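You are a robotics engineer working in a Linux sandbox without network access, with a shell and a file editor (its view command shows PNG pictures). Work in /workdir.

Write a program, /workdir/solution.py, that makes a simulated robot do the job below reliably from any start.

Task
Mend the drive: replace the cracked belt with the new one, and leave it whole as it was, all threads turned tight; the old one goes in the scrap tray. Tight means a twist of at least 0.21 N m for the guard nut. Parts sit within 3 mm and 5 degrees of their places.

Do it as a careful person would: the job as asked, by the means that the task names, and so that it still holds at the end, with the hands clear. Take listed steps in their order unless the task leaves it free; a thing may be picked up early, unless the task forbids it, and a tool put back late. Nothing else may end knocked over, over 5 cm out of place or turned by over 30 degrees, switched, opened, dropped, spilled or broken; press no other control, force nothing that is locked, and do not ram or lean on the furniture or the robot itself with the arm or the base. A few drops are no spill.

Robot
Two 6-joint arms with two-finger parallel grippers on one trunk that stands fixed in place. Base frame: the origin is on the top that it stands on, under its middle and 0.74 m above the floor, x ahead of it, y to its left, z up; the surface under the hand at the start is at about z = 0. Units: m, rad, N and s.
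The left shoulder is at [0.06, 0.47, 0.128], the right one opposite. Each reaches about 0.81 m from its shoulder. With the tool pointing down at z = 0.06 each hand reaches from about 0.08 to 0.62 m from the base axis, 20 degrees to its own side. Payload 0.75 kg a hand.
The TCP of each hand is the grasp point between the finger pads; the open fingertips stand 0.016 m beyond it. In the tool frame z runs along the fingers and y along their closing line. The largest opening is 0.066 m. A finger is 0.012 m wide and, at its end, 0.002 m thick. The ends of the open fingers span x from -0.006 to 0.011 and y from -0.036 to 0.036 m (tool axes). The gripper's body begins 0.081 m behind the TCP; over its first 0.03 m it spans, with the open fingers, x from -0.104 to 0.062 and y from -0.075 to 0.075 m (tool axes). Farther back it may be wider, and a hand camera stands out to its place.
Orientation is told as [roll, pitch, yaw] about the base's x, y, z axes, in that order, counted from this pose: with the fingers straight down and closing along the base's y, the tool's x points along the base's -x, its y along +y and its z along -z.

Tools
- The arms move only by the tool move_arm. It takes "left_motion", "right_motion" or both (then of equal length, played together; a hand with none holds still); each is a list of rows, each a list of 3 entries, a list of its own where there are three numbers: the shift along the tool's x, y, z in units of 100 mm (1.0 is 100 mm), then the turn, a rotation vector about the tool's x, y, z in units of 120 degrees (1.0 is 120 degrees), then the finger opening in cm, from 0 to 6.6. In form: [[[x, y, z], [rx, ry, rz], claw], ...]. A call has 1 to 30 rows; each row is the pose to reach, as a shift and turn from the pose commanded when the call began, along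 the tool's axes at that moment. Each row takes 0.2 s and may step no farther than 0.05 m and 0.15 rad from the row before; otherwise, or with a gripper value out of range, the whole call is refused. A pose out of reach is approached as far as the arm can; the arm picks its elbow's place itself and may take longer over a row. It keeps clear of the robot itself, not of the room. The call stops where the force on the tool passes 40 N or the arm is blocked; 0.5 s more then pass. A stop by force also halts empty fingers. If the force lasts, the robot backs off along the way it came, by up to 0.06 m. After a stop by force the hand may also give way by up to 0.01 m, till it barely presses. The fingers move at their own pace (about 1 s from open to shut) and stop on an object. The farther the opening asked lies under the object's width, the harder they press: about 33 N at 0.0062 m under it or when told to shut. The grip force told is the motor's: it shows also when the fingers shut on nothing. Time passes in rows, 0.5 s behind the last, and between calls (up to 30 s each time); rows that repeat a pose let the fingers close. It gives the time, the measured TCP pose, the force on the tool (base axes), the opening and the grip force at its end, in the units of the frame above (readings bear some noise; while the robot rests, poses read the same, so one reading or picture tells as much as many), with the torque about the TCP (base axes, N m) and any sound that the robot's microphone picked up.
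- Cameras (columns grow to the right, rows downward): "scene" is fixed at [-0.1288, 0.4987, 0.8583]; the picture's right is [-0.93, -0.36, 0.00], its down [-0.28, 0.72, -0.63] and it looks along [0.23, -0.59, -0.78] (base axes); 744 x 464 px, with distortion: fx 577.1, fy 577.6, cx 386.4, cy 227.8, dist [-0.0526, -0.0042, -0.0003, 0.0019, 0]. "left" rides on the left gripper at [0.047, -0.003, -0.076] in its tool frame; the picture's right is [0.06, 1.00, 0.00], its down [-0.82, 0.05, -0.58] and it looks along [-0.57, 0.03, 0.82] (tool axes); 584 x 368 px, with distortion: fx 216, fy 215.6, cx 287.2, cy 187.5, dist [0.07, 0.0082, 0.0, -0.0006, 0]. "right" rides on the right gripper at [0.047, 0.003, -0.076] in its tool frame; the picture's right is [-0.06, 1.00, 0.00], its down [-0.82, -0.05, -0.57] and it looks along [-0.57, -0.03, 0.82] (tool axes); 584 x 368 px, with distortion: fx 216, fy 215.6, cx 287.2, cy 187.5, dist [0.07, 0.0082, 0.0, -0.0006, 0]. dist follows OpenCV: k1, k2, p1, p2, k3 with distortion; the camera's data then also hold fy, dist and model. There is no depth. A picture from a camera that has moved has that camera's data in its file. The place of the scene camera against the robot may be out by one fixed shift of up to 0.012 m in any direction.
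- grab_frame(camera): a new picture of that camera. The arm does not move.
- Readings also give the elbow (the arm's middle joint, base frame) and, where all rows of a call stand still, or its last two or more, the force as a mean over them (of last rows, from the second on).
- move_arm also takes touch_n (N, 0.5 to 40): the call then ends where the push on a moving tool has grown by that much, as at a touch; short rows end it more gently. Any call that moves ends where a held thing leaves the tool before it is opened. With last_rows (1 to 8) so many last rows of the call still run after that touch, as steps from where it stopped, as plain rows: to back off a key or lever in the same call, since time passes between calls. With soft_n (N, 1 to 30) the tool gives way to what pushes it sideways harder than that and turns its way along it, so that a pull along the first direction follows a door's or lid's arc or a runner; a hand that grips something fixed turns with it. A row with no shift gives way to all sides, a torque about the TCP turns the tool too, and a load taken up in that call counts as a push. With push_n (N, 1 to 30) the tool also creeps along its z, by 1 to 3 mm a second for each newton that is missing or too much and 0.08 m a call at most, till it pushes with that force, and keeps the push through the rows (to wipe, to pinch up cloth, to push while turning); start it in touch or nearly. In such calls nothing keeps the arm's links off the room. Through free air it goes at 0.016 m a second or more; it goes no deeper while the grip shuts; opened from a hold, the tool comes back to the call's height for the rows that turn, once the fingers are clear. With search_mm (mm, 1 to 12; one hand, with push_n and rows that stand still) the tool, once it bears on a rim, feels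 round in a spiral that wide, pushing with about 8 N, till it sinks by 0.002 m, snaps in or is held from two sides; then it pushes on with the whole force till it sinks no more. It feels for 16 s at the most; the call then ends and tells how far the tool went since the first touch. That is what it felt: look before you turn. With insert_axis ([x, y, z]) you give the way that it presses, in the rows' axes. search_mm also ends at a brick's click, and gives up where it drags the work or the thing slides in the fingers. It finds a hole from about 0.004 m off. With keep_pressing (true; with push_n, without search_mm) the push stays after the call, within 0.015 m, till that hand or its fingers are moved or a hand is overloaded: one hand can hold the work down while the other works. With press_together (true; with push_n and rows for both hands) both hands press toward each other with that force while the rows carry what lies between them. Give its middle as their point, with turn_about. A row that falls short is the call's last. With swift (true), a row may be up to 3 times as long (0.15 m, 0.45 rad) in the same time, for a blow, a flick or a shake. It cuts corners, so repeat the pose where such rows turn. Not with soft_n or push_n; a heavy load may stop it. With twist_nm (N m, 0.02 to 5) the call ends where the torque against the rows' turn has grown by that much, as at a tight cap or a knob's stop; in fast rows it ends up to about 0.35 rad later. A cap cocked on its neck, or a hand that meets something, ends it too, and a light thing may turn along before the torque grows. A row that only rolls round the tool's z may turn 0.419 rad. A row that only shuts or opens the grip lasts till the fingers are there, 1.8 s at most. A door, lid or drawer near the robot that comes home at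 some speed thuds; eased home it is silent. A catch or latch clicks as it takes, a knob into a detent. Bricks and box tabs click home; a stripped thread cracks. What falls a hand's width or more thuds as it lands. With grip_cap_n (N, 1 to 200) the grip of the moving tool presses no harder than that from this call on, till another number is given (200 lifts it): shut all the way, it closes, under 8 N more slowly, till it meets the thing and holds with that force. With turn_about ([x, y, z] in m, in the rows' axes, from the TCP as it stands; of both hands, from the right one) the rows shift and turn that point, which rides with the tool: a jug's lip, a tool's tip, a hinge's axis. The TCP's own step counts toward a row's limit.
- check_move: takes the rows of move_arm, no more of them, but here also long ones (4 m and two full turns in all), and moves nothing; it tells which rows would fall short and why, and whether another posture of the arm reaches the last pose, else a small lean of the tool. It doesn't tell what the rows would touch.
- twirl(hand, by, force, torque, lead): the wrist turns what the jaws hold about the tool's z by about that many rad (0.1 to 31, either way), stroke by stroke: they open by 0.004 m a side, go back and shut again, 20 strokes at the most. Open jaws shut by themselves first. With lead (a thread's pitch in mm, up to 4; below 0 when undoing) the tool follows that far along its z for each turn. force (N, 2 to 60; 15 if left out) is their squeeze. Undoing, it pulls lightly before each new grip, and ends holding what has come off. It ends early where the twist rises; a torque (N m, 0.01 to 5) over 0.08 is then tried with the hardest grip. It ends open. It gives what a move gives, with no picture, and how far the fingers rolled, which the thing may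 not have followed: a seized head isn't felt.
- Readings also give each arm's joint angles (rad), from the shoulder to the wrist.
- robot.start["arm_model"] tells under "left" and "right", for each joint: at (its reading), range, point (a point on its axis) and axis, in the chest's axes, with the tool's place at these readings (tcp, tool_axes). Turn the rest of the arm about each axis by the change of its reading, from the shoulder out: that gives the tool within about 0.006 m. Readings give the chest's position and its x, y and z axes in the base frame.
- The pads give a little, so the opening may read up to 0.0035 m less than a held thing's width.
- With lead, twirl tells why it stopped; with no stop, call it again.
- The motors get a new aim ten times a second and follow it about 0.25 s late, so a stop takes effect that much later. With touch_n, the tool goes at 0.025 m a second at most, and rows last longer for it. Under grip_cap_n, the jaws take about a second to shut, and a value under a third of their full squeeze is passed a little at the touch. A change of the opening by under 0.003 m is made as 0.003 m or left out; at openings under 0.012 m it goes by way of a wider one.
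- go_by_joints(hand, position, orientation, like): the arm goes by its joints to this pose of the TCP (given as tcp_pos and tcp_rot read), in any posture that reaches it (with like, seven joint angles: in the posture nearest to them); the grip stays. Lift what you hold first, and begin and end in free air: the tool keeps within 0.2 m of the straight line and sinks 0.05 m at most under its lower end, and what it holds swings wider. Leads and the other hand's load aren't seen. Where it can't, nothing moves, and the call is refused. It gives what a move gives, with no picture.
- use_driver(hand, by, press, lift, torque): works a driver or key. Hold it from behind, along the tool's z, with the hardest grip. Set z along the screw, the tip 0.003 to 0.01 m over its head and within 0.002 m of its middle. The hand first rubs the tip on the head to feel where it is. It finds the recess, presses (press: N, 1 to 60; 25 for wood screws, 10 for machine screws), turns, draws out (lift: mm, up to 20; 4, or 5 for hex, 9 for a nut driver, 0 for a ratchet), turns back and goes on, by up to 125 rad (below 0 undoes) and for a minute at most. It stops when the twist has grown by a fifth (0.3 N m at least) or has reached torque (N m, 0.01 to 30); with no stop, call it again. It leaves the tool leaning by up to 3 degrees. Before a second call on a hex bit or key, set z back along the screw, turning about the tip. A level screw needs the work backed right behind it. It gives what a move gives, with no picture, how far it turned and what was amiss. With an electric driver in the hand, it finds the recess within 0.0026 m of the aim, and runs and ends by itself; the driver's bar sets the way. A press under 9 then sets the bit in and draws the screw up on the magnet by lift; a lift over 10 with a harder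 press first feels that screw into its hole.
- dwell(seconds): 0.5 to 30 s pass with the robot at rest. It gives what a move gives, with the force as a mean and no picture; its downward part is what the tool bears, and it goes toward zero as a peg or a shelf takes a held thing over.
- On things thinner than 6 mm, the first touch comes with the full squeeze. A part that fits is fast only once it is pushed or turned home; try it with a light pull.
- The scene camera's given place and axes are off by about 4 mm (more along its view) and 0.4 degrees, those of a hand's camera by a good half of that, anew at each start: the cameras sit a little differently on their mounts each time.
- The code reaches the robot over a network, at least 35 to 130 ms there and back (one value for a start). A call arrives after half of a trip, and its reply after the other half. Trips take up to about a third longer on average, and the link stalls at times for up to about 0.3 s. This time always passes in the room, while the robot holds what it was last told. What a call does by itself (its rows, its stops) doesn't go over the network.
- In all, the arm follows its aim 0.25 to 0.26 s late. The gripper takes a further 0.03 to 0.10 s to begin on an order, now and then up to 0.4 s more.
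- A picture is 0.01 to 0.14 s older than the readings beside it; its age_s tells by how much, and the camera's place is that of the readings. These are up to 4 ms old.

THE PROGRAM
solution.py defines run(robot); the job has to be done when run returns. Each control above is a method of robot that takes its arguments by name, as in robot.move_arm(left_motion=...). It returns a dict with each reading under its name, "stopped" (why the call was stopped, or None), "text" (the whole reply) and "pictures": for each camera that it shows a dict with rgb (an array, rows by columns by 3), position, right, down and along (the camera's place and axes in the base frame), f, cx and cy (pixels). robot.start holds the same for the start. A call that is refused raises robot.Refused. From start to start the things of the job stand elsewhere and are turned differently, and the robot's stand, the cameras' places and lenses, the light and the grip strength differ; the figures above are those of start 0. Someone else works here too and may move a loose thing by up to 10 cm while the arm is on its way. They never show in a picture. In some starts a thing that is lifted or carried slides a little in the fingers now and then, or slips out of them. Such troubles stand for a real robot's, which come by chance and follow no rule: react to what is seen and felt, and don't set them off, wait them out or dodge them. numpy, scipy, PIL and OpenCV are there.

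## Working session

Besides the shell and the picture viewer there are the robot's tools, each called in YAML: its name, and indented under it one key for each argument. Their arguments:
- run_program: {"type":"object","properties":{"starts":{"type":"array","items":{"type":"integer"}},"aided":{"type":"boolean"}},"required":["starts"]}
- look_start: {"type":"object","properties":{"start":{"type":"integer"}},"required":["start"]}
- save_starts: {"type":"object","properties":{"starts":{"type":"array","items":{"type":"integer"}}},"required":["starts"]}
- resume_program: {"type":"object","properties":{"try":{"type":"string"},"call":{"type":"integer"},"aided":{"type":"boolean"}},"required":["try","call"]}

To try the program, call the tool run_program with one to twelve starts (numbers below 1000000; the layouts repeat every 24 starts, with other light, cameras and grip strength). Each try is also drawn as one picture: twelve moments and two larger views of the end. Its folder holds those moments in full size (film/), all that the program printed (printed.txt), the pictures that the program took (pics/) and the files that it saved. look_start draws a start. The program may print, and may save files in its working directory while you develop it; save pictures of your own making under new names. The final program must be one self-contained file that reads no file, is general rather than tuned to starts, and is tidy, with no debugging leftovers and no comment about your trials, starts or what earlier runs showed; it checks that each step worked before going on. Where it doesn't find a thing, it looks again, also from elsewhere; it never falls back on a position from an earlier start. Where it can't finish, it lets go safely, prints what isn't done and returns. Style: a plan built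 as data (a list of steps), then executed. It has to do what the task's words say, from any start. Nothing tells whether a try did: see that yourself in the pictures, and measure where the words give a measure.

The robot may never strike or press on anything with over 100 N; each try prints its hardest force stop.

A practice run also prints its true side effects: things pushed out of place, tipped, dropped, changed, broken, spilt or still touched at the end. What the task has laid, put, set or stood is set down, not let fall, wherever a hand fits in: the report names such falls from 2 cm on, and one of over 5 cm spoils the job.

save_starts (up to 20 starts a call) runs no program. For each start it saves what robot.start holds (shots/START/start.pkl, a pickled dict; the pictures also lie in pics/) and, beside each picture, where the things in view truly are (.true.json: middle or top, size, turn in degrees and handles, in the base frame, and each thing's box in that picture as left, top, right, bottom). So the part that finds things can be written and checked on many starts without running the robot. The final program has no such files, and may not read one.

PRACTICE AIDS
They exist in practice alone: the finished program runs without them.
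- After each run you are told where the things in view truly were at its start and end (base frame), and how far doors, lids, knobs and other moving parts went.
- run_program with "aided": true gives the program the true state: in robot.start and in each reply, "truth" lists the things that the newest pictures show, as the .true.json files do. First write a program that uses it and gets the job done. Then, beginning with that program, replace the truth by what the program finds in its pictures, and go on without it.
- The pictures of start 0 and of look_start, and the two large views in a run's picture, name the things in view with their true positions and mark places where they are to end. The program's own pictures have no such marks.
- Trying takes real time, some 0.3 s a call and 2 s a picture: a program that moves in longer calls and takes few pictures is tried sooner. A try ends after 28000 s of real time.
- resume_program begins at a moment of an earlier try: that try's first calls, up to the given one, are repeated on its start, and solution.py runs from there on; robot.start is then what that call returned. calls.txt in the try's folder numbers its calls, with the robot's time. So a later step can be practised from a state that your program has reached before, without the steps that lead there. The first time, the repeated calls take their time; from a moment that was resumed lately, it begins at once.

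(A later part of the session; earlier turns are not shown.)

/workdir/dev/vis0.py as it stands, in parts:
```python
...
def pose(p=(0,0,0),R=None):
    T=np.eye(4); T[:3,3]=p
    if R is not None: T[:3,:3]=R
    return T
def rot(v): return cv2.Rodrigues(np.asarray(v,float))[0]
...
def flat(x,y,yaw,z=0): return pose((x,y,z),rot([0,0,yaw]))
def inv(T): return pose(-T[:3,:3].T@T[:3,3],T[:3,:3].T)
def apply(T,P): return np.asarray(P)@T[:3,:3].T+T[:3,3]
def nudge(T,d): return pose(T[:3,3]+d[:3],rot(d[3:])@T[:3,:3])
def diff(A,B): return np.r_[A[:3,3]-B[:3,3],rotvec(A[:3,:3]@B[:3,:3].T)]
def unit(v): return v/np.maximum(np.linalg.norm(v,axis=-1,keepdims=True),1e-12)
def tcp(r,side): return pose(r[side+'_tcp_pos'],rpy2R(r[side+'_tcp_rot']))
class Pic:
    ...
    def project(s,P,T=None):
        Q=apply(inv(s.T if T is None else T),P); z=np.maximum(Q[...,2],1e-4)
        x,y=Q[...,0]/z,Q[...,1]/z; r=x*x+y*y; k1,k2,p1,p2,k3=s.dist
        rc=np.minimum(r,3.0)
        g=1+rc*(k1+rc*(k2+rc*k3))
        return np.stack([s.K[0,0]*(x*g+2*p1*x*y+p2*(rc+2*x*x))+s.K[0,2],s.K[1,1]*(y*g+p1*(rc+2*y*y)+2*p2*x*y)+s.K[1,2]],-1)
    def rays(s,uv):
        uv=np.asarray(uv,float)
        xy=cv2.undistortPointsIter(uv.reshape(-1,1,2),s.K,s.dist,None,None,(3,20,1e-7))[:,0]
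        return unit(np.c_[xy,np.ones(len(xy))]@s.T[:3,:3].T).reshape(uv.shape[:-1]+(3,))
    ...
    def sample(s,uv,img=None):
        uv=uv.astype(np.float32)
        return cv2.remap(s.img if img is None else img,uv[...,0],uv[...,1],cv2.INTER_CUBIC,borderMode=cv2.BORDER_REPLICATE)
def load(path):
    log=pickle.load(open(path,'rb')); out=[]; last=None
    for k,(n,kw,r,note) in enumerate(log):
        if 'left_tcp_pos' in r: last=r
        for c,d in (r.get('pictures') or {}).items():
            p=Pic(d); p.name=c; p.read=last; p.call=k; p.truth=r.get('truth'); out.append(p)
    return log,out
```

View /workdir/pics/m.png

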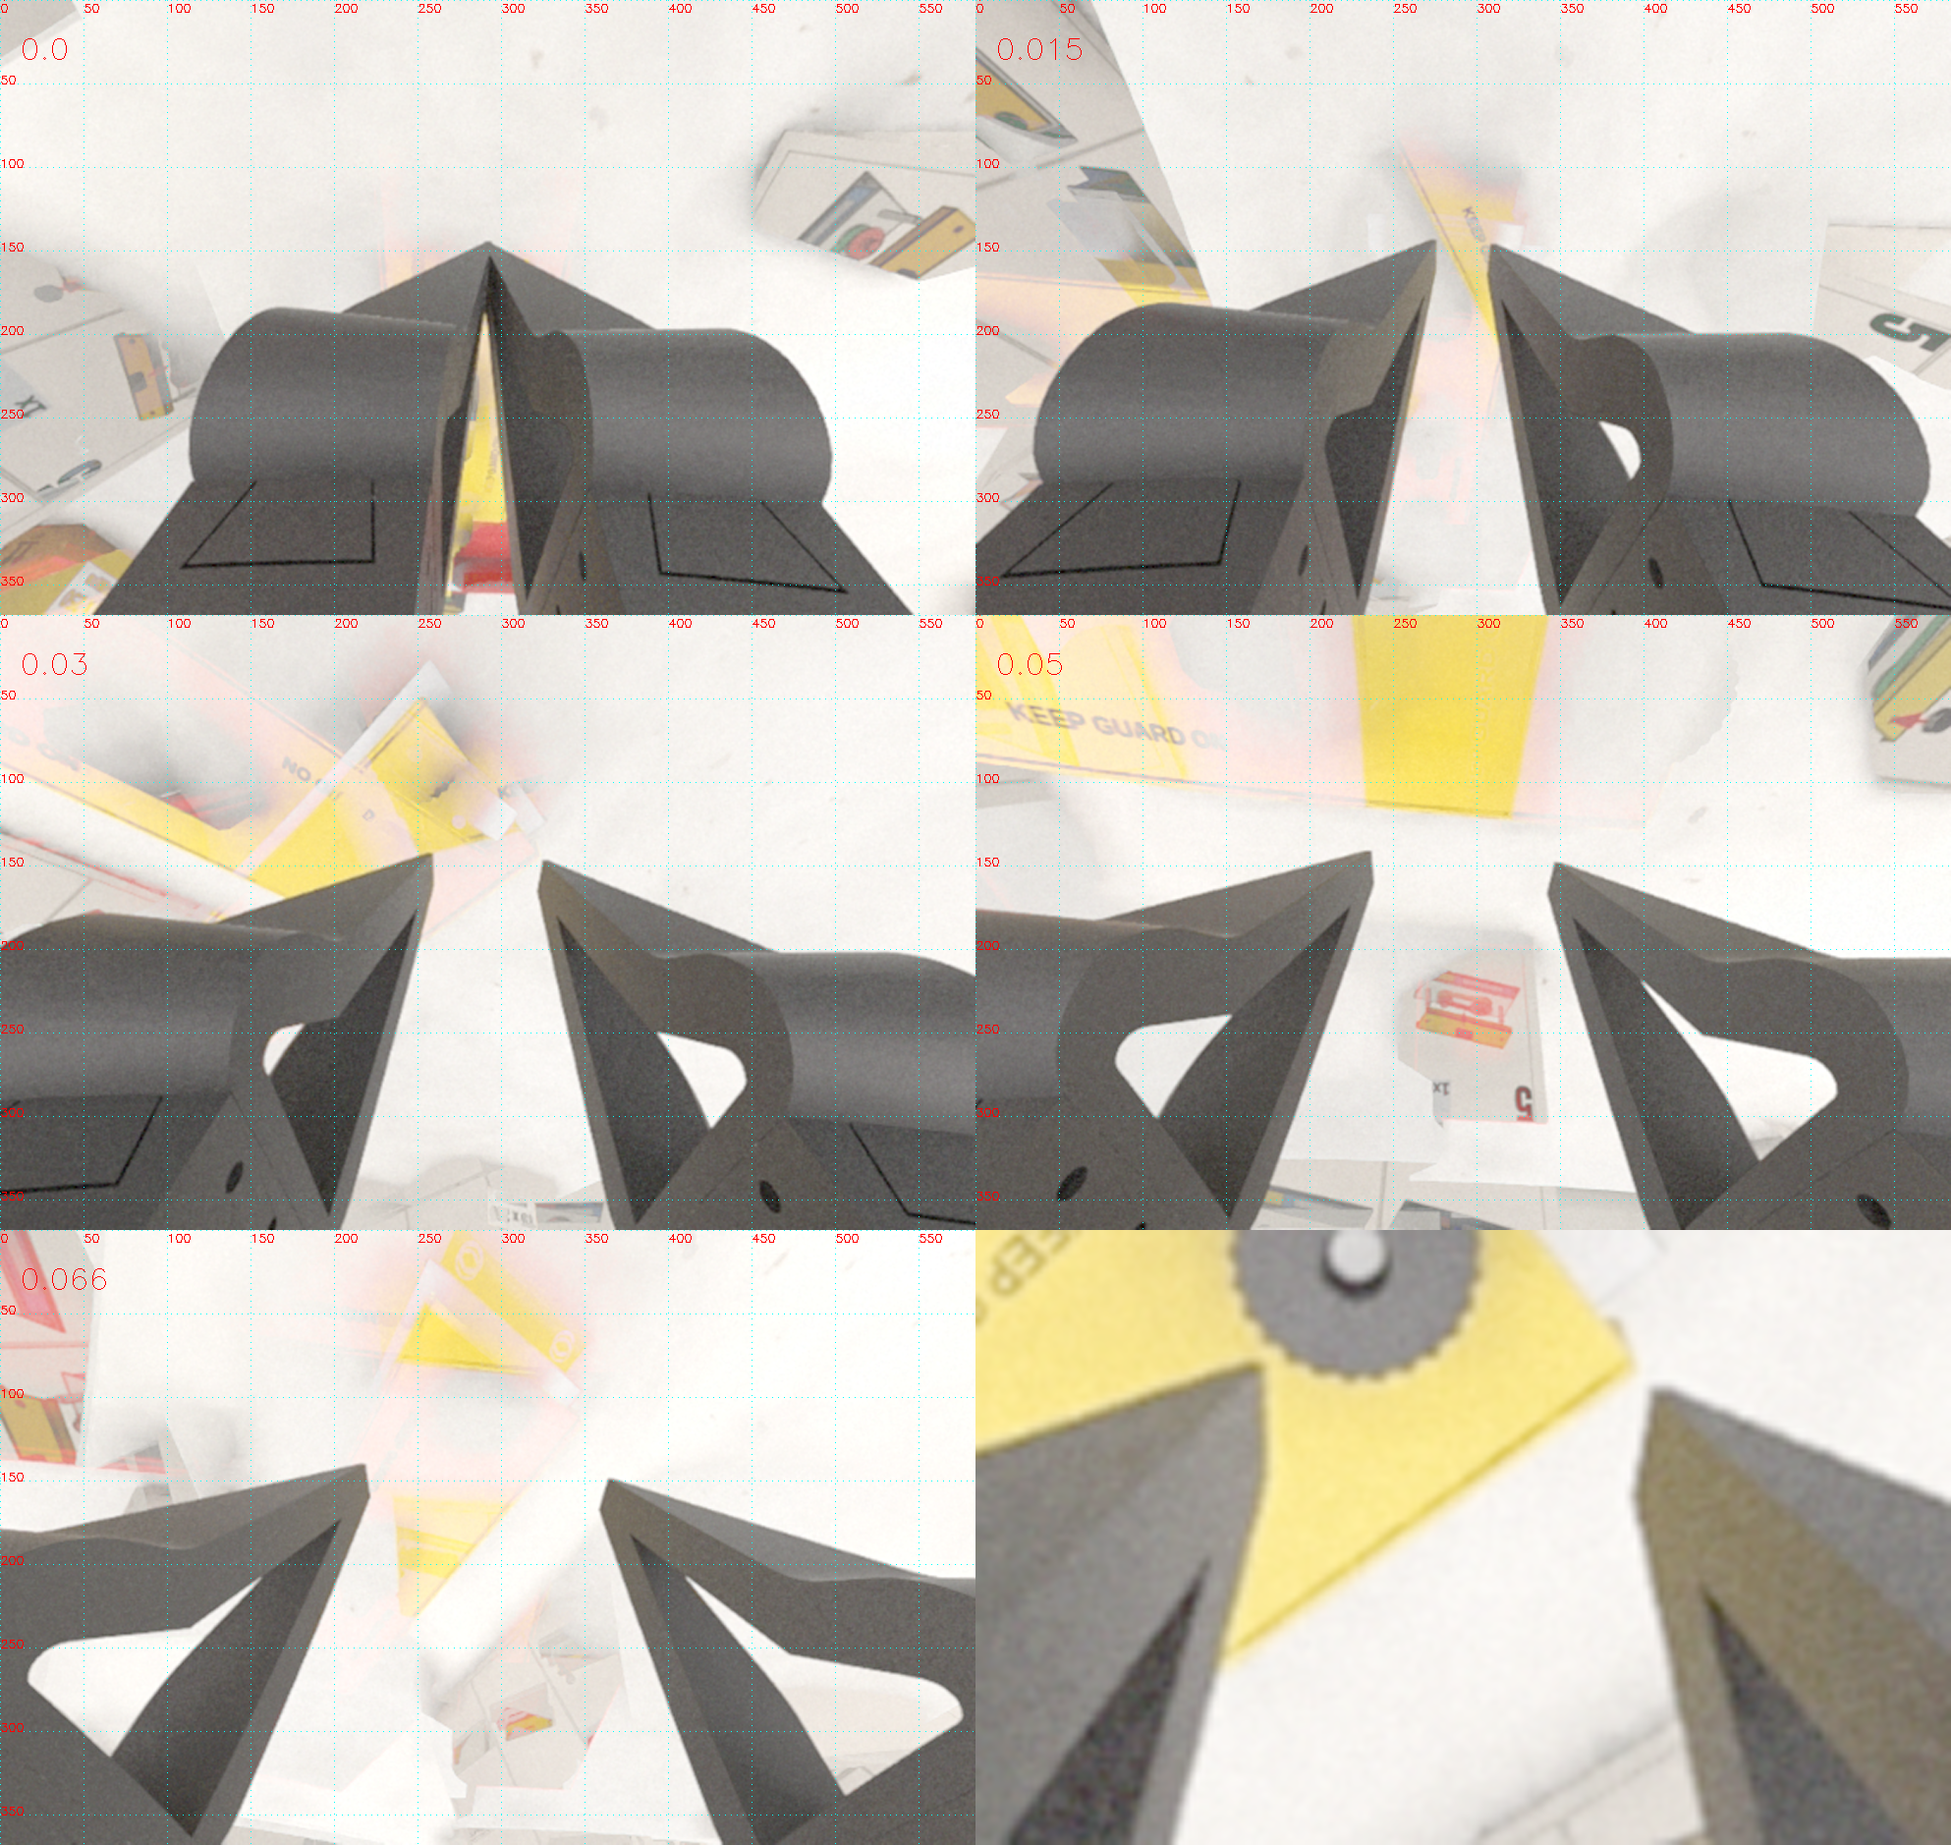

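```bash
cd /workdir; cat > dev/t3.py <<'EOF'
import sys; sys.path.insert(0,'/workdir/dev')
from vis0 import *
from scipy.optimize import least_squares
items=[]
for s in range(24):
    d=pickle.load(open(f'/workdir/shots/{s}/start.pkl','rb'))
    for c in ('left','right'):
        p=Pic(d['pictures'][c]); p.read=d; p.name=c; items.append(((s,c),p))
for s in (0,2,5):
    log,pics=load(f'/workdir/runs/005_start{s}/log.pkl')
    for c in ('left','right'):
        Ms=np.array([diff(inv(tcp(p.read,c))@p.told,np.eye(4)) for p in pics if p.name==c])
        print(s,c,(Ms.mean(0)*1000).round(1),(Ms.std(0)*1000).round(2))
    items+=[((s,p.name),p) for p in pics[3:] if p.name!='scene' and p.read[p.name+'_finger_gap']>0.01]
Mn={}
for c in ('left','right'):
    Ms=np.array([diff(inv(tcp(p.read,c))@p.told,np.eye(4)) for k,p in items if p.name==c]).mean(0)
    Mn[c]=pose(Ms[:3],rot(Ms[3:])); print(c,Ms.round(5))
# back-project hand picks
p=[p for k,p in items if k==(0,'left')][0]; p.T=Mn['left']
for name,a,b in [('A',(218.5,140),(364,149)),('B',(221,159),(358.5,167)),('C',(30,181),(550,207)),('D',(133,367),(452,367))]:
    ra,rb=p.rays([a,b]); o=p.T[:3,3]
    t=np.linalg.lstsq(np.c_[-ra,rb],[0,0.066,0],rcond=None)[0]
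    print(name,(o+ra*t[0]).round(4),(o+rb*t[1]).round(4))
keys=sorted({k for k,p in items})
def lines(g,gap):
    A=np.array([g[0],g[1],g[2]]); B=np.array([g[3],g[1],g[2]]); A2=A+[0,g[4],0]; C=np.array([g[5],g[6],-0.03]); Dd=np.array([g[7],g[8],-0.04])
    out=[]
    for sg in (-1,1):
        for (P,Q,n,lo,hi) in [(A,B,4,.25,.75),(C,A2,12,.1,.92),(B,Dd,12,.08,.9)]:
            t=np.linspace(lo,hi,n)[:,None]; X=P+(Q-P)*t; X[:,1]=sg*(X[:,1]+gap/2); d=(Q-P)*[1,sg,1]
            out.append(np.c_[X,np.tile(unit(d),(n,1)),np.full(n,sg)])
    return np.vstack(out)
g=np.array([0.006,0,0.016,-0.006,0.002,0.016,0.025,-0.006,0.002]); mo={k:np.zeros(6) for k in keys}
def measure(p,X,T,L):
    u=p.project(X[:,:3],T); t=unit(p.project(X[:,:3]+1e-4*X[:,3:6],T)-u); n=np.c_[t[:,1],-t[:,0]]*-X[:,6:7]
    ss=np.arange(-L-3,L+3.01,.25); pr=p.sample(u[:,None]+ss[None,:,None]*n[:,None]).mean(-1)
    gr=np.gradient(pr,axis=1)[:,12:-12]; k=gr.argmax(1); r=np.arange(len(k))
    lo=pr[r,k+12-10]; hi=pr[r,k+12+10]
    kk=np.clip(k[:,None]+12+np.arange(-5,6),0,len(ss)-1); w=np.maximum(np.take_along_axis(np.gradient(pr,axis=1),kk,1),0)**2
    s=(w*ss[kk]).sum(1)/(w.sum(1)+1e-12)
    return u+s[:,None]*n,n,(lo<.35)&(hi>.55)
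for it,L in enumerate([22,14,8,4,3,2]):
    obs=[]
    for k,p in items:
        gap=p.read[p.name+'_finger_gap']; obs.append(measure(p,lines(g,gap),nudge(Mn[p.name],mo[k]),L))
    def res1(g,k,m):
        return np.concatenate([((p.project(lines(g,p.read[p.name+'_finger_gap'])[:,:3],nudge(Mn[p.name],m))-o[0])*o[1]).sum(1)*o[2]/.3 for (kk,p),o in zip(items,obs) if kk==k])
    sig=np.r_[[.002]*3,[.005]*3]
    for inner in range(4):
        H=np.zeros((9,9)); b=np.zeros(9); st={}
        for k in keys:
            r=res1(g,k,mo[k]); Jg=np.array([(res1(g+e*1e-6,k,mo[k])-r)/1e-6 for e in np.eye(9)]).T; Jm=np.array([(res1(g,k,mo[k]+e*1e-6)-r)/1e-6 for e in np.eye(6)]).T
            w=1/(1+(r/(L/1.5))**2)
            A=Jm.T@(Jm*w[:,None])+np.diag(1/sig**2); B=Jm.T@(Jg*w[:,None]); c=Jm.T@(w*r)+mo[k]/sig**2
            H+=Jg.T@(Jg*w[:,None])-B.T@np.linalg.solve(A,B); b+=Jg.T@(w*r)-B.T@np.linalg.solve(A,c); st[k]=(A,B,c)
        dg=-np.linalg.solve(H+np.eye(9)/.003**2,b); g+=dg
        for k,(A,B,c) in st.items(): mo[k]-=np.linalg.solve(A,c+B@dg)
    r=np.concatenate([res1(g,k,mo[k]) for k in keys]); r=r[r!=0]
    M=np.array(list(mo.values()))
    print(L,(g*1000).round(2),len(r),np.median(np.abs(r))*.3,(M.mean(0)*1000).round(2),(M.std(0)*1000).round(2))
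for k in keys[:14]: print(k,(mo[k]*1000).round(1))
print((np.abs(M).max(0)*1000).round(1))
EOF
python3 dev/t3.py
```

```text
0 left [  47.2   -2.5  -75.6 -489.5 -461.8 1458.6] [0.51 0.34 0.19 1.05 0.85 0.8 ]
0 right [  47.     2.8  -75.3 -468.  -497.5 1573.9] [0.22 0.14 0.19 0.66 0.75 0.58]
2 left [  46.9   -3.1  -75.5 -489.9 -462.1 1460.2] [0.61 0.31 0.21 0.39 0.98 0.8 ]
2 right [  46.9    2.8  -75.3 -468.3 -497.5 1574.9] [0.17 0.19 0.23 0.69 1.02 0.7 ]
5 left [  47.5   -2.5  -75.6 -491.2 -461.7 1457.5] [0.71 0.53 0.18 1.52 1.07 0.77]
5 right [  47.     2.8  -75.1 -468.5 -498.7 1572.4] [0.22 0.12 0.17 1.3  0.56 0.64]
left [ 0.04719 -0.0026  -0.07558 -0.49021 -0.46185  1.45885]
right [ 0.04699  0.00281 -0.07522 -0.46841 -0.49783  1.57458]
A [ 0.0067 -0.0309  0.0165] [0.0064 0.0351 0.0163]
B [-0.0029 -0.031   0.0165] [-0.0031  0.035   0.0164]
C [ 0.0294 -0.0329 -0.0515] [ 0.0293  0.0331 -0.0516]
D [-0.0109 -0.03   -0.0581] [-0.0105  0.036  -0.0568]
22 [  9.33   0.09  22.44  -1.42   1.7   20.23  25.12 -16.1    5.06] 4255 0.2471590328027693 [-0.    0.    6.19 -0.96  2.12  0.62] [ 3.87  1.49  5.76  3.65 20.68  3.82]
14 [  8.99  -0.02  19.24  -0.45   3.01  20.17  22.4  -21.48   6.02] 4152 0.11326371882916353 [-0.    0.52  3.04 -0.79  0.7   0.45] [ 4.85  2.51  3.5   4.94 27.37  6.16]
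8 [  8.71  -0.01  16.71  -0.47   3.8   19.92  20.92 -20.21   5.72] 4214 0.10992407791042397 [-0.    0.55  1.03 -0.75  0.19 -1.03] [ 5.23  2.24  2.64  3.32 30.41  5.46]
4 [  8.79  -0.02  15.66  -0.63   3.03  18.93  20.92 -20.61   5.65] 4241 0.0973000884006725 [ 0.    0.19 -0.78 -0.33 -0.17 -1.51] [ 3.65  1.26  2.28  3.25 12.78  5.33]
3 [  9.22  -0.02  16.17  -0.44   2.26  18.79  21.69 -20.93   5.72] 4221 0.09511316134668646 [ 0.    0.3  -0.22 -0.7  -0.08 -0.85] [3.21 1.43 1.68 2.66 4.47 3.79]
2 [  9.35  -0.02  16.38  -0.39   2.07  18.7   22.07 -21.09   5.75] 4178 0.0932760307807111 [ 0.    0.24 -0.03 -0.82 -0.07 -0.72] [3.02 1.42 1.53 2.59 1.97 3.37]
(0, 'left') [ 2.6 -2.3 -0.3 -1.8  2.5 -2.7]
(0, 'right') [ 4.   1.3 -1.6 -4.1  0.6  7.1]
(1, 'left') [ 0.8 -0.8  2.1 -2.7  1.4 -7.1]
(1, 'right') [ 2.2 -0.4  1.4  3.1 -1.   5. ]
(2, 'left') [-0.5  1.7  1.1 -2.5  0.8 -4.3]
(2, 'right') [-1.4 -0.6  0.9  1.1  1.3  1. ]
(3, 'left') [-0.1  0.8  0.9 -5.6  5.   0.8]
(3, 'right') [-0.4  0.2  2.1  0.1 -2.9 -1.4]
(4, 'left') [ 2.8 -0.6  1.   0.2  1.9  0.8]
(4, 'right') [0. 0. 0. 0. 0. 0.]
(5, 'left') [ 1.6 -1.6  1.6 -3.1  1.9  3.1]
(5, 'right') [-0.7 -0.  -0.7  1.1 -0.5  1.6]
(6, 'left') [0. 0. 0. 0. 0. 0.]
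(6, 'right') [0. 0. 0. 0. 0. 0.]
[8.8 4.5 3.8 7.6 5.  7.7]
```

```bash
cd /workdir; cat > dev/edge0.py <<'EOF'
from vis0 import *
YELLOW,BLACK,BLUE,METAL,RED,GREEN,TABLE,NAVY=range(8)
def ramp(x,a,b): return np.clip((x-a)/(b-a),0,1)
def paints(c):
    r,g,b=c[...,0],c[...,1],c[...,2]; hi=c.max(-1)+.02; lum=c.mean(-1); sat=(c.max(-1)-c.min(-1))/hi
    yellow=ramp((np.minimum(r,g)-b)/hi,.2,.42)*ramp(hi,.2,.35)
    red=ramp((r-np.maximum(g,b))/hi,.25,.45)*ramp(hi,.1,.2)
    green=ramp((g-np.maximum(r,b))/hi,.15,.33)*ramp(hi,.1,.2)
    blue=ramp((b-r)/hi,.2,.4)*ramp(hi,.15,.3)
    black=ramp(hi,.55,.38)*ramp(c.max(-1)-c.min(-1),.22,.12)
    light=ramp(lum,.3,.5)*ramp(sat,.45,.25)
    return np.stack([yellow,black,np.maximum(blue,black),light,red,green,light,np.maximum(blue,black)],-1)
ALIKE=[{BLACK,BLUE,NAVY},{METAL,TABLE}]
SAME=np.eye(8,dtype=bool)
for grp in ALIKE:
    for a in grp: SAME[a,list(grp)]=True
def box(x0,x1,y0,y1,z0,z1,paint,edges=True): return (np.array([[x0,y0],[x1,y0],[x1,y1],[x0,y1]],float),z0,z1,paint,edges)
def disc(x,r,z0,z1,paint,n=32,edges=True,y=0,turn=0):
    a=np.arange(n)*2*np.pi/n+turn
    if n>8: r=r*(1+np.pi**2/(3*n*n))
    return (np.c_[x+r*np.cos(a),y+r*np.sin(a)],z0,z1,paint,edges)
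class Shape:
    def __init__(s,solids,like=None):
        s.solids=solids; N=[];D=[];s.first=[];S=[];s.counts=[]
        cnt=iter(like.counts) if like else None
        for k,(o,z0,z1,paint,edges) in enumerate(solids):
            n=len(o); e=np.roll(o,-1,0)-o; side=np.c_[unit(np.c_[e[:,1],-e[:,0]]),np.zeros(n)]
            f0=len(N); s.first.append(f0)
            N+=list(side)+[[0,0,1.],[0,0,-1.]]; D+=list((side[:,:2]*o).sum(1))+[z1,-z0]
            if not edges: continue
            for i in range(n):
                a,b=o[i],o[(i+1)%n]
                for P,Q,f1,f2 in ((np.r_[a,z1],np.r_[b,z1],i,n),(np.r_[a,z0],np.r_[b,z0],i,n+1),(np.r_[a,z0],np.r_[a,z1],i,(i-1)%n)):
                    m=next(cnt) if cnt else max(1,int(round(np.linalg.norm(Q-P)/.002))); s.counts.append(m)
                    t=(np.arange(m)[:,None]+.5)/m
                    S.append(np.c_[P+t*(Q-P),np.tile(np.r_[unit(Q-P),f0+f1,f0+f2,k],(m,1))])
        s.N=np.array(N); s.D=np.array(D); S=np.vstack(S)
        s.X=S[:,:3]; s.tan=S[:,3:6]; s.f=S[:,6:8].astype(int); s.own=S[:,8].astype(int)
        s.paint=np.array([q[3] for q in solids])
    def cast(s,o,d):
        den=(d@s.N.T).astype(np.float32); den[np.abs(den)<1e-9]=1e-9
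        t=(s.D-s.N@o).astype(np.float32)/den
        a=np.maximum.reduceat(np.where(den<0,t,-9),s.first,axis=1); b=np.minimum.reduceat(np.where(den>0,t,9),s.first,axis=1)
        a=np.where((a<b)&(a>0),a,np.inf); k=a.argmin(1)
        return a[np.arange(len(a)),k],s.paint[k]
def cast(parts,o,d):
    best=np.full(len(d),np.inf); paint=np.full(len(d),TABLE)
    for sh,T in parts:
        I=inv(T); t,p=sh.cast(apply(I,o),d@I[:3,:3].T); m=t<best; best[m]=t[m]; paint[m]=p[m]
    return best,paint
def finger_mask(p,M,gap,grow=3):
    m=np.zeros((p.h,p.w),np.uint8)
    wedge=np.array([[9.3,0,16.4],[-.4,0,16.4],[9.3,2.1,16.4],[-.4,2.1,16.4],[22.7,31,-50],[22.7,6,-50],[-29,8,-62],[-29,31,-62]])/1000
    root=np.array([[x,y,z] for x,z in((31.5,-52),(-29,-62),(30,-66)) for y in (6,60)])/1000
    for sg in (-1,1):
        for H in (wedge,root):
            H=(H+[0,gap/2,0])*[1,sg,1]; i,j=np.triu_indices(len(H),1)
            P=np.linspace(H[i],H[j],8).reshape(-1,3)
            cv2.fillConvexPoly(m,cv2.convexHull(p.project(P,M).round().astype(np.int32)),1)
    return cv2.dilate(m,cv2.getStructuringElement(cv2.MORPH_ELLIPSE,(2*grow+1,)*2))>0
def outline(p,parts,mask,use=None):
    """visible outline samples: part index, sample index, uv, normal, paint inside and outside"""
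    o=p.T[:3,3]; out=[]
    for k,(sh,T) in enumerate(parts):
        if use is not None and k not in use: continue
        front=sh.N@apply(inv(T),o)>sh.D
        i=np.nonzero(front[sh.f[:,0]]!=front[sh.f[:,1]])[0]
        X=apply(T,sh.X[i]); u=p.project(X)
        ok=((X-o)@p.T[:3,2]>.02)&(u[:,0]>4)&(u[:,0]<p.w-5)&(u[:,1]>4)&(u[:,1]<p.h-5)
        ok[ok]=~mask[u[ok,1].astype(int),u[ok,0].astype(int)]
        i,X,u=i[ok],X[ok],u[ok]
        t=p.project(X+1e-4*sh.tan[i]@T[:3,:3].T)-u; step=np.linalg.norm(t,axis=1)*20; t=unit(t); n=np.c_[t[:,1],-t[:,0]]
        away=p.project(X+1e-4*(sh.N[sh.f[i,0]]+sh.N[sh.f[i,1]])@T[:3,:3].T)-u
        n*=np.where((n*away).sum(1)<0,-1,1)[:,None]
        out.append(np.c_[np.full(len(i),k),i,X,u,n,sh.paint[sh.own[i]],step])
    A=np.vstack(out)
    if not len(A): return None
    X,u,n,paint=A[:,2:5],A[:,5:7],A[:,7:9],A[:,9].astype(int); dist=np.linalg.norm(X-o,axis=1)
    t,_=cast(parts,o,unit(X-o)); ok=t>dist-.0006
    A,X,u,n,paint=A[ok],X[ok],u[ok],n[ok],paint[ok]
    if not len(A): return None
    side=cast(parts,o,p.rays(np.vstack([u+k*n for k in(-2,.5,2.5)])))[1].reshape(3,-1)
    ok=SAME[paint,side[0]]&~SAME[paint,side[1]]&~SAME[paint,side[2]]
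    A=A[ok]
    return dict(part=A[:,0].astype(int),i=A[:,1].astype(int),X=A[:,2:5],u=A[:,5:7],n=A[:,7:9],paint=A[:,9].astype(int),out=side[1][ok],w=np.minimum(A[:,10]/3,1))
def find(p,u,n,paint,L,mask):
    ss=np.arange(-L-3,L+3.01,.5); uv=u[:,None]+ss[None,:,None]*n[:,None]
    c=p.sample(uv); r=np.arange(len(u))
    m=paints(c)[r,:,paint]
    hid=(p.sample(uv,mask.astype(np.float32))>.5)|(uv[...,0]<1)|(uv[...,0]>p.w-2)|(uv[...,1]<1)|(uv[...,1]>p.h-2)
    g=np.linalg.norm(c[:,7:-5]-c[:,5:-7],axis=-1)
    sc=np.minimum(g,.3)*m[:,2:-10]*(1-m[:,10:-2])*~hid[:,6:-6]*(1-.4*(ss[6:-6]/L)**2)+.05*g*(m[:,2:-10]>.5)*(m[:,10:-2]<.5)*~hid[:,6:-6]
    k=sc.argmax(1)+6; best=sc.max(1)
    d=unit(c[r,k+4]-c[r,k-4]); gr=np.maximum(((c[:,2:]-c[:,:-2])*d[:,None]).sum(-1),0)
    kk=np.clip(k[:,None]+np.arange(-3,4),1,len(ss)-2); k=kk[r,np.take_along_axis(gr,kk-1,1).argmax(1)]
    kk=np.clip(k[:,None]+np.arange(-3,4),1,len(ss)-2); w=np.take_along_axis(gr,kk-1,1); w=np.maximum(w-.5*w.max(1,keepdims=True),0)
    s=(w*ss[kk]).sum(1)/(w.sum(1)+1e-9)
    return s,ramp(best,.02,.08)
def coarse(p,E,mask,R=44):
    if not hasattr(p,'pm'): p.pm=paints(p.img)
    pad=R+12; P=np.pad(np.where(mask[...,None],np.nan,p.pm),((pad,pad),(pad,pad),(0,0)),constant_values=np.nan)
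    sh=np.arange(-R,R+1,2); DU,DV=np.meshgrid(sh,sh); sc=0
    sel=slice(None,None,max(1,len(E['u'])//250))
    u,n,pt=E['u'][sel],E['n'][sel],E['paint'][sel]
    for k in (3,7):
        a=(u-k*n).round().astype(int)+pad; b=(u+k*n).round().astype(int)+pad
        v=P[a[:,1,None,None]+DV,a[:,0,None,None]+DU,pt[:,None,None]]-P[b[:,1,None,None]+DV,b[:,0,None,None]+DU,pt[:,None,None]]
        sc=sc+np.nan_to_num(v,nan=.2).mean(0)/2
    sc=sc-.1*(DU**2+DV**2)/R**2; k=sc.argmax()
    return np.array([DU.flat[k],DV.flat[k]]),sc.flat[k]
def jac(p,X,n,about):
    u=p.project(X); G=np.stack([((p.project(X+e*1e-5)-u)*n).sum(1)/1e-5 for e in np.eye(3)],1)
    return np.c_[G,np.cross(X-about,G)]
def draw(p,E,s=None,ok=None,z=2):
    im=cv2.resize(p.rgb,None,fx=z,fy=z,interpolation=cv2.INTER_CUBIC)
    for k,u in enumerate(E['u']):
        col=(255,0,255) if s is None else ((0,0,255) if ok[k]<.3 else (0,255,0) if abs(s[k])<.6 else (255,0,0))
        cv2.circle(im,tuple((((u+.5)*z-.5)*16).round().astype(int)),12,col,-1,cv2.LINE_AA,4)
    return im
MOUNT={'left':pose([0.04719,-0.0026,-0.07558],rot([-0.49021,-0.46185,1.45885])),'right':pose([0.04699,0.00281,-0.07522],rot([-0.46841,-0.49783,1.57458]))}
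def finger_lines(gap):
    g=np.array([9.35,-0.02,16.38,-0.39,2.07,18.7,22.07,-21.09,5.75])/1000
    A=np.array([g[0],g[1],g[2]]); B=np.array([g[3],g[1],g[2]]); A2=A+[0,g[4],0]; C=np.array([g[5],g[6],-0.03]); Dd=np.array([g[7],g[8],-0.04])
    out=[]
    for sg in (-1,1):
        for (P,Q,n,lo,hi) in [(A,B,6,.2,.8),(C,A2,16,.15,.92),(B,Dd,16,.08,.9)]:
            t=np.linspace(lo,hi,n)[:,None]; X=P+(Q-P)*t; X[:,1]=sg*(X[:,1]+gap/2); d=(Q-P)*[1,sg,1]
            out.append(np.c_[X,np.tile(unit(d),(n,1)),np.full(n,sg)])
    return np.vstack(out)
def fit_mount(pics,side):
    m=np.zeros(6); sig=np.r_[[.002]*3,[.004]*3]
    for L in (20,12,6,3,2,2):
        H=np.diag(1/sig**2); b=-m/sig**2; rs=[]
        for p in pics:
            keep=p.T; p.T=nudge(MOUNT[side],m); X=finger_lines(p.read[side+'_finger_gap'])
            u=p.project(X[:,:3]); t=unit(p.project(X[:,:3]+1e-4*X[:,3:6])-u); n=np.c_[t[:,1],-t[:,0]]*-X[:,6:7]
            s,ok=find(p,u,n,np.full(len(u),BLACK),L,np.zeros((p.h,p.w),bool)); J=-jac(p,X[:,:3],n,p.T[:3,3]); p.T=keep
            w=ok/(1+(s/(L/3))**2)/.3**2; H+=J.T@(J*w[:,None]); b+=J.T@(w*s); rs+=list(s[ok>.5])
        m+=np.linalg.solve(H,b)
    return nudge(MOUNT[side],m),m,np.median(np.abs(rs))
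EOF
cat > dev/t4.py <<'EOF'
import sys; sys.path.insert(0,'/workdir/dev')
from edge0 import *
P0=dict(gx=.128,gy=.041,hx=.025,hy=.006,hz=.130,nr=.0147,nz0=.113,nz1=.126,fx=.162,fy=.043,fz=.004,bx=.137,by=.040,px=.14,py=.043,pz=.046,skirt=.09)
def model(P,like=None):
    g=lambda k:P[k]
    S=[box(-g('gx'),g('gx'),-g('gy'),g('gy'),.105,.108,YELLOW)]+[box(-g('gx'),g('gx'),*sorted([sg*g('gy'),sg*(g('gy')-.003)]),g('skirt'),.108,YELLOW) for sg in(-1,1)]
    S+=[box(-g('hx'),g('hx'),-g('hy'),g('hy'),.108,g('hz'),BLACK)]
    for x in (-.112,.112): S+=[disc(x,g('nr'),g('nz0'),g('nz1'),BLACK),disc(x,.009,.108,g('nz0'),BLACK,16),disc(x,.007,g('pz'),.105,METAL,6,False)]
    S+=[box(-g('fx'),g('fx'),-g('fy'),g('fy'),0,g('fz'),NAVY),box(-g('bx'),g('bx'),-g('by'),g('by'),g('fz'),g('pz')-.004,BLUE),box(-g('px'),g('px'),-g('py'),g('py'),g('pz')-.004,g('pz'),METAL)]
    S+=[disc(-.052,.031,.052,.076,BLACK,16,False),disc(.06,.021,.052,.076,BLACK,16,False)]
    return Shape(S,like)
def fitcam(p,parts,mask,sig=np.r_[[.008]*3,[.04]*3],Ls=(14,10,7,4,3,2),first=True):
    T0=p.T.copy(); x=np.zeros(6)
    for it,L in enumerate(([0] if first else [])+list(Ls)):
        E=outline(p,parts,mask)
        if E is None or len(E['u'])<20: return None
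        if L==0:
            d,sc=coarse(p,E,mask); s=E['n']@d; ok=np.full(len(s),.1); L=100
        else: s,ok=find(p,E['u'],E['n'],E['paint'],L,mask)
        J=-jac(p,E['X'],E['n'],p.T[:3,3]); dx=np.zeros(6)
        for k in range(4):
            r=s-J@dx; w=ok*E['w']/(1+(r/(L/(1.5 if k==0 else 4)))**2)/max(.5,L/4 if L<50 else 1)**2
            H=J.T@(J*w[:,None])+np.diag(1/sig**2); dx=np.linalg.solve(H,J.T@(w*s)-x/sig**2)
        x+=dx; p.T=nudge(T0,x)
    p.H=J.T@(J*w[:,None]); p.E=E; p.s=r; p.ok=ok; p.x=x
    return x
def loadall(runs):
    out=[]
    for run in runs:
        log,pics=load(f'/workdir/runs/{run}/log.pkl')
        g=[t for t in log[0][2]['truth'] if t['name']=='belt guard'][0]
        D=flat(*g['centre'][:2],np.radians(g['yaw']))
        for side in ('left','right'):
            hp=[p for p in pics[3:] if p.name==side]
            if not hp: continue
            M,m,r=fit_mount([p for p in hp if p.read[side+'_finger_gap']>.025][:6],side); print(run,side,(m*1000).round(1),r)
            for p in hp:
                p.M=M; p.mask=finger_mask(p,M,p.read[side+'_finger_gap']); p.D=D; p.run=run; p.T=p.told@inv(MOUNT[side])@M; p.log=log; out.append(p)
    return out
if __name__=='__main__':
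    pics=loadall([f'005_start{s}' for s in (0,2,5)]); P=dict(P0); keys=list(P)
    import time
    for rnd in range(4):
        sh=model(P); der={k:(model({**P,k:P[k]+1e-5},sh).X-sh.X)/1e-5 for k in keys}
        H=np.diag([1/(.0002 if k in('gx','gy','nz1','skirt') else .004)**2 for k in keys]); b=H@np.array([P0[k]-P[k] for k in keys]); t0=time.time(); good=[]
        for p in pics:
            x=fitcam(p,[(sh,p.D)],p.mask,first=rnd==0,Ls=(14,10,7,4,3) if rnd==0 else (6,4,3))
            if x is None: continue
            good.append(p); E=p.E; L=(8,4,3,2)[rnd]; E=p.E=outline(p,[(sh,p.D)],p.mask); s,ok=find(p,E['u'],E['n'],E['paint'],L,p.mask); p.s,p.ok=s,ok
            J=jac(p,E['X'],E['n'],p.T[:3,3]); Jg=np.array([(J[:,:3]*(der[k][E['i']]@p.D[:3,:3].T)).sum(1) for k in keys]).T
            w=ok*E['w']/(1+(s/(L/2))**2)/.5**2; A=J.T@(J*w[:,None])+np.diag(1/np.r_[[.008]*3,[.04]*3]**2); B=J.T@(Jg*w[:,None])
            H+=Jg.T@(Jg*w[:,None])-B.T@np.linalg.solve(A,B); b+=Jg.T@(w*s)-B.T@np.linalg.solve(A,J.T@(w*s))
        d=np.linalg.solve(H,b)
        for k,v in zip(keys,d): P[k]+=v
        print(rnd,{k:round(float(v)*1000,2) for k,v in P.items()},np.median(np.abs(np.concatenate([p.s[p.ok>.5] for p in good]))),time.time()-t0)
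    pickle.dump(good,open('/workdir/dev/fit005.pkl','wb'))
    ims=[draw(p,p.E,p.s,p.ok)[:440,284:884] for p in good[2::5][:15]]
    cv2.imwrite('/workdir/pics/m.png',np.vstack([np.hstack(ims[i:i+3]) for i in range(0,12,3)])[...,::-1])
EOF
python3 dev/t4.py
```

```text
005_start0 left [ 2.6 -2.3 -0.3 -1.6  2.6 -2.9] 0.09407152437396456
005_start0 right [ 4.1  1.4 -1.6 -3.7  0.6  7.7] 0.09490501917449559
005_start2 left [-0.5  1.7  1.2 -2.5 -0.  -4.1] 0.0946990958655114
005_start2 right [-1.4 -0.5  0.9  2.1  2.   1.6] 0.07854769775701403
005_start5 left [ 1.6 -1.7  1.5 -3.9  2.5  2.4] 0.11289038087861905
005_start5 right [-0.7  0.1 -0.7  1.7 -0.6  2. ] 0.12066106783131575
0 {'gx': 127.98, 'gy': 40.63, 'hx': 23.66, 'hy': 6.35, 'hz': 128.1, 'nr': 14.39, 'nz0': 114.9, 'nz1': 126.01, 'fx': 160.28, 'fy': 44.34, 'fz': 6.77, 'bx': 147.12, 'by': 37.28, 'px': 137.25, 'py': 49.63, 'pz': 50.15, 'skirt': 91.39} 0.2579257031089643 28.487216234207153
1 {'gx': 127.96, 'gy': 40.53, 'hx': 23.63, 'hy': 6.43, 'hz': 127.55, 'nr': 14.43, 'nz0': 114.94, 'nz1': 125.68, 'fx': 160.05, 'fy': 45.58, 'fz': 5.97, 'bx': 146.25, 'by': 38.47, 'px': 137.09, 'py': 50.86, 'pz': 51.42, 'skirt': 91.22} 0.213900252072532 6.694057464599609
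2 {'gx': 127.95, 'gy': 40.51, 'hx': 23.68, 'hy': 6.48, 'hz': 127.34, 'nr': 14.44, 'nz0': 114.73, 'nz1': 125.66, 'fx': 160.07, 'fy': 46.11, 'fz': 5.25, 'bx': 146.09, 'by': 39.09, 'px': 137.06, 'py': 50.99, 'pz': 51.35, 'skirt': 91.1} 0.2105379395508967 6.762481927871704
3 {'gx': 127.93, 'gy': 40.49, 'hx': 23.73, 'hy': 6.53, 'hz': 127.28, 'nr': 14.45, 'nz0': 114.55, 'nz1': 125.68, 'fx': 160.0, 'fy': 46.56, 'fz': 5.38, 'bx': 146.21, 'by': 39.29, 'px': 137.0, 'py': 51.03, 'pz': 51.07, 'skirt': 91.02} 0.20724426277930305 8.166656494140625
```

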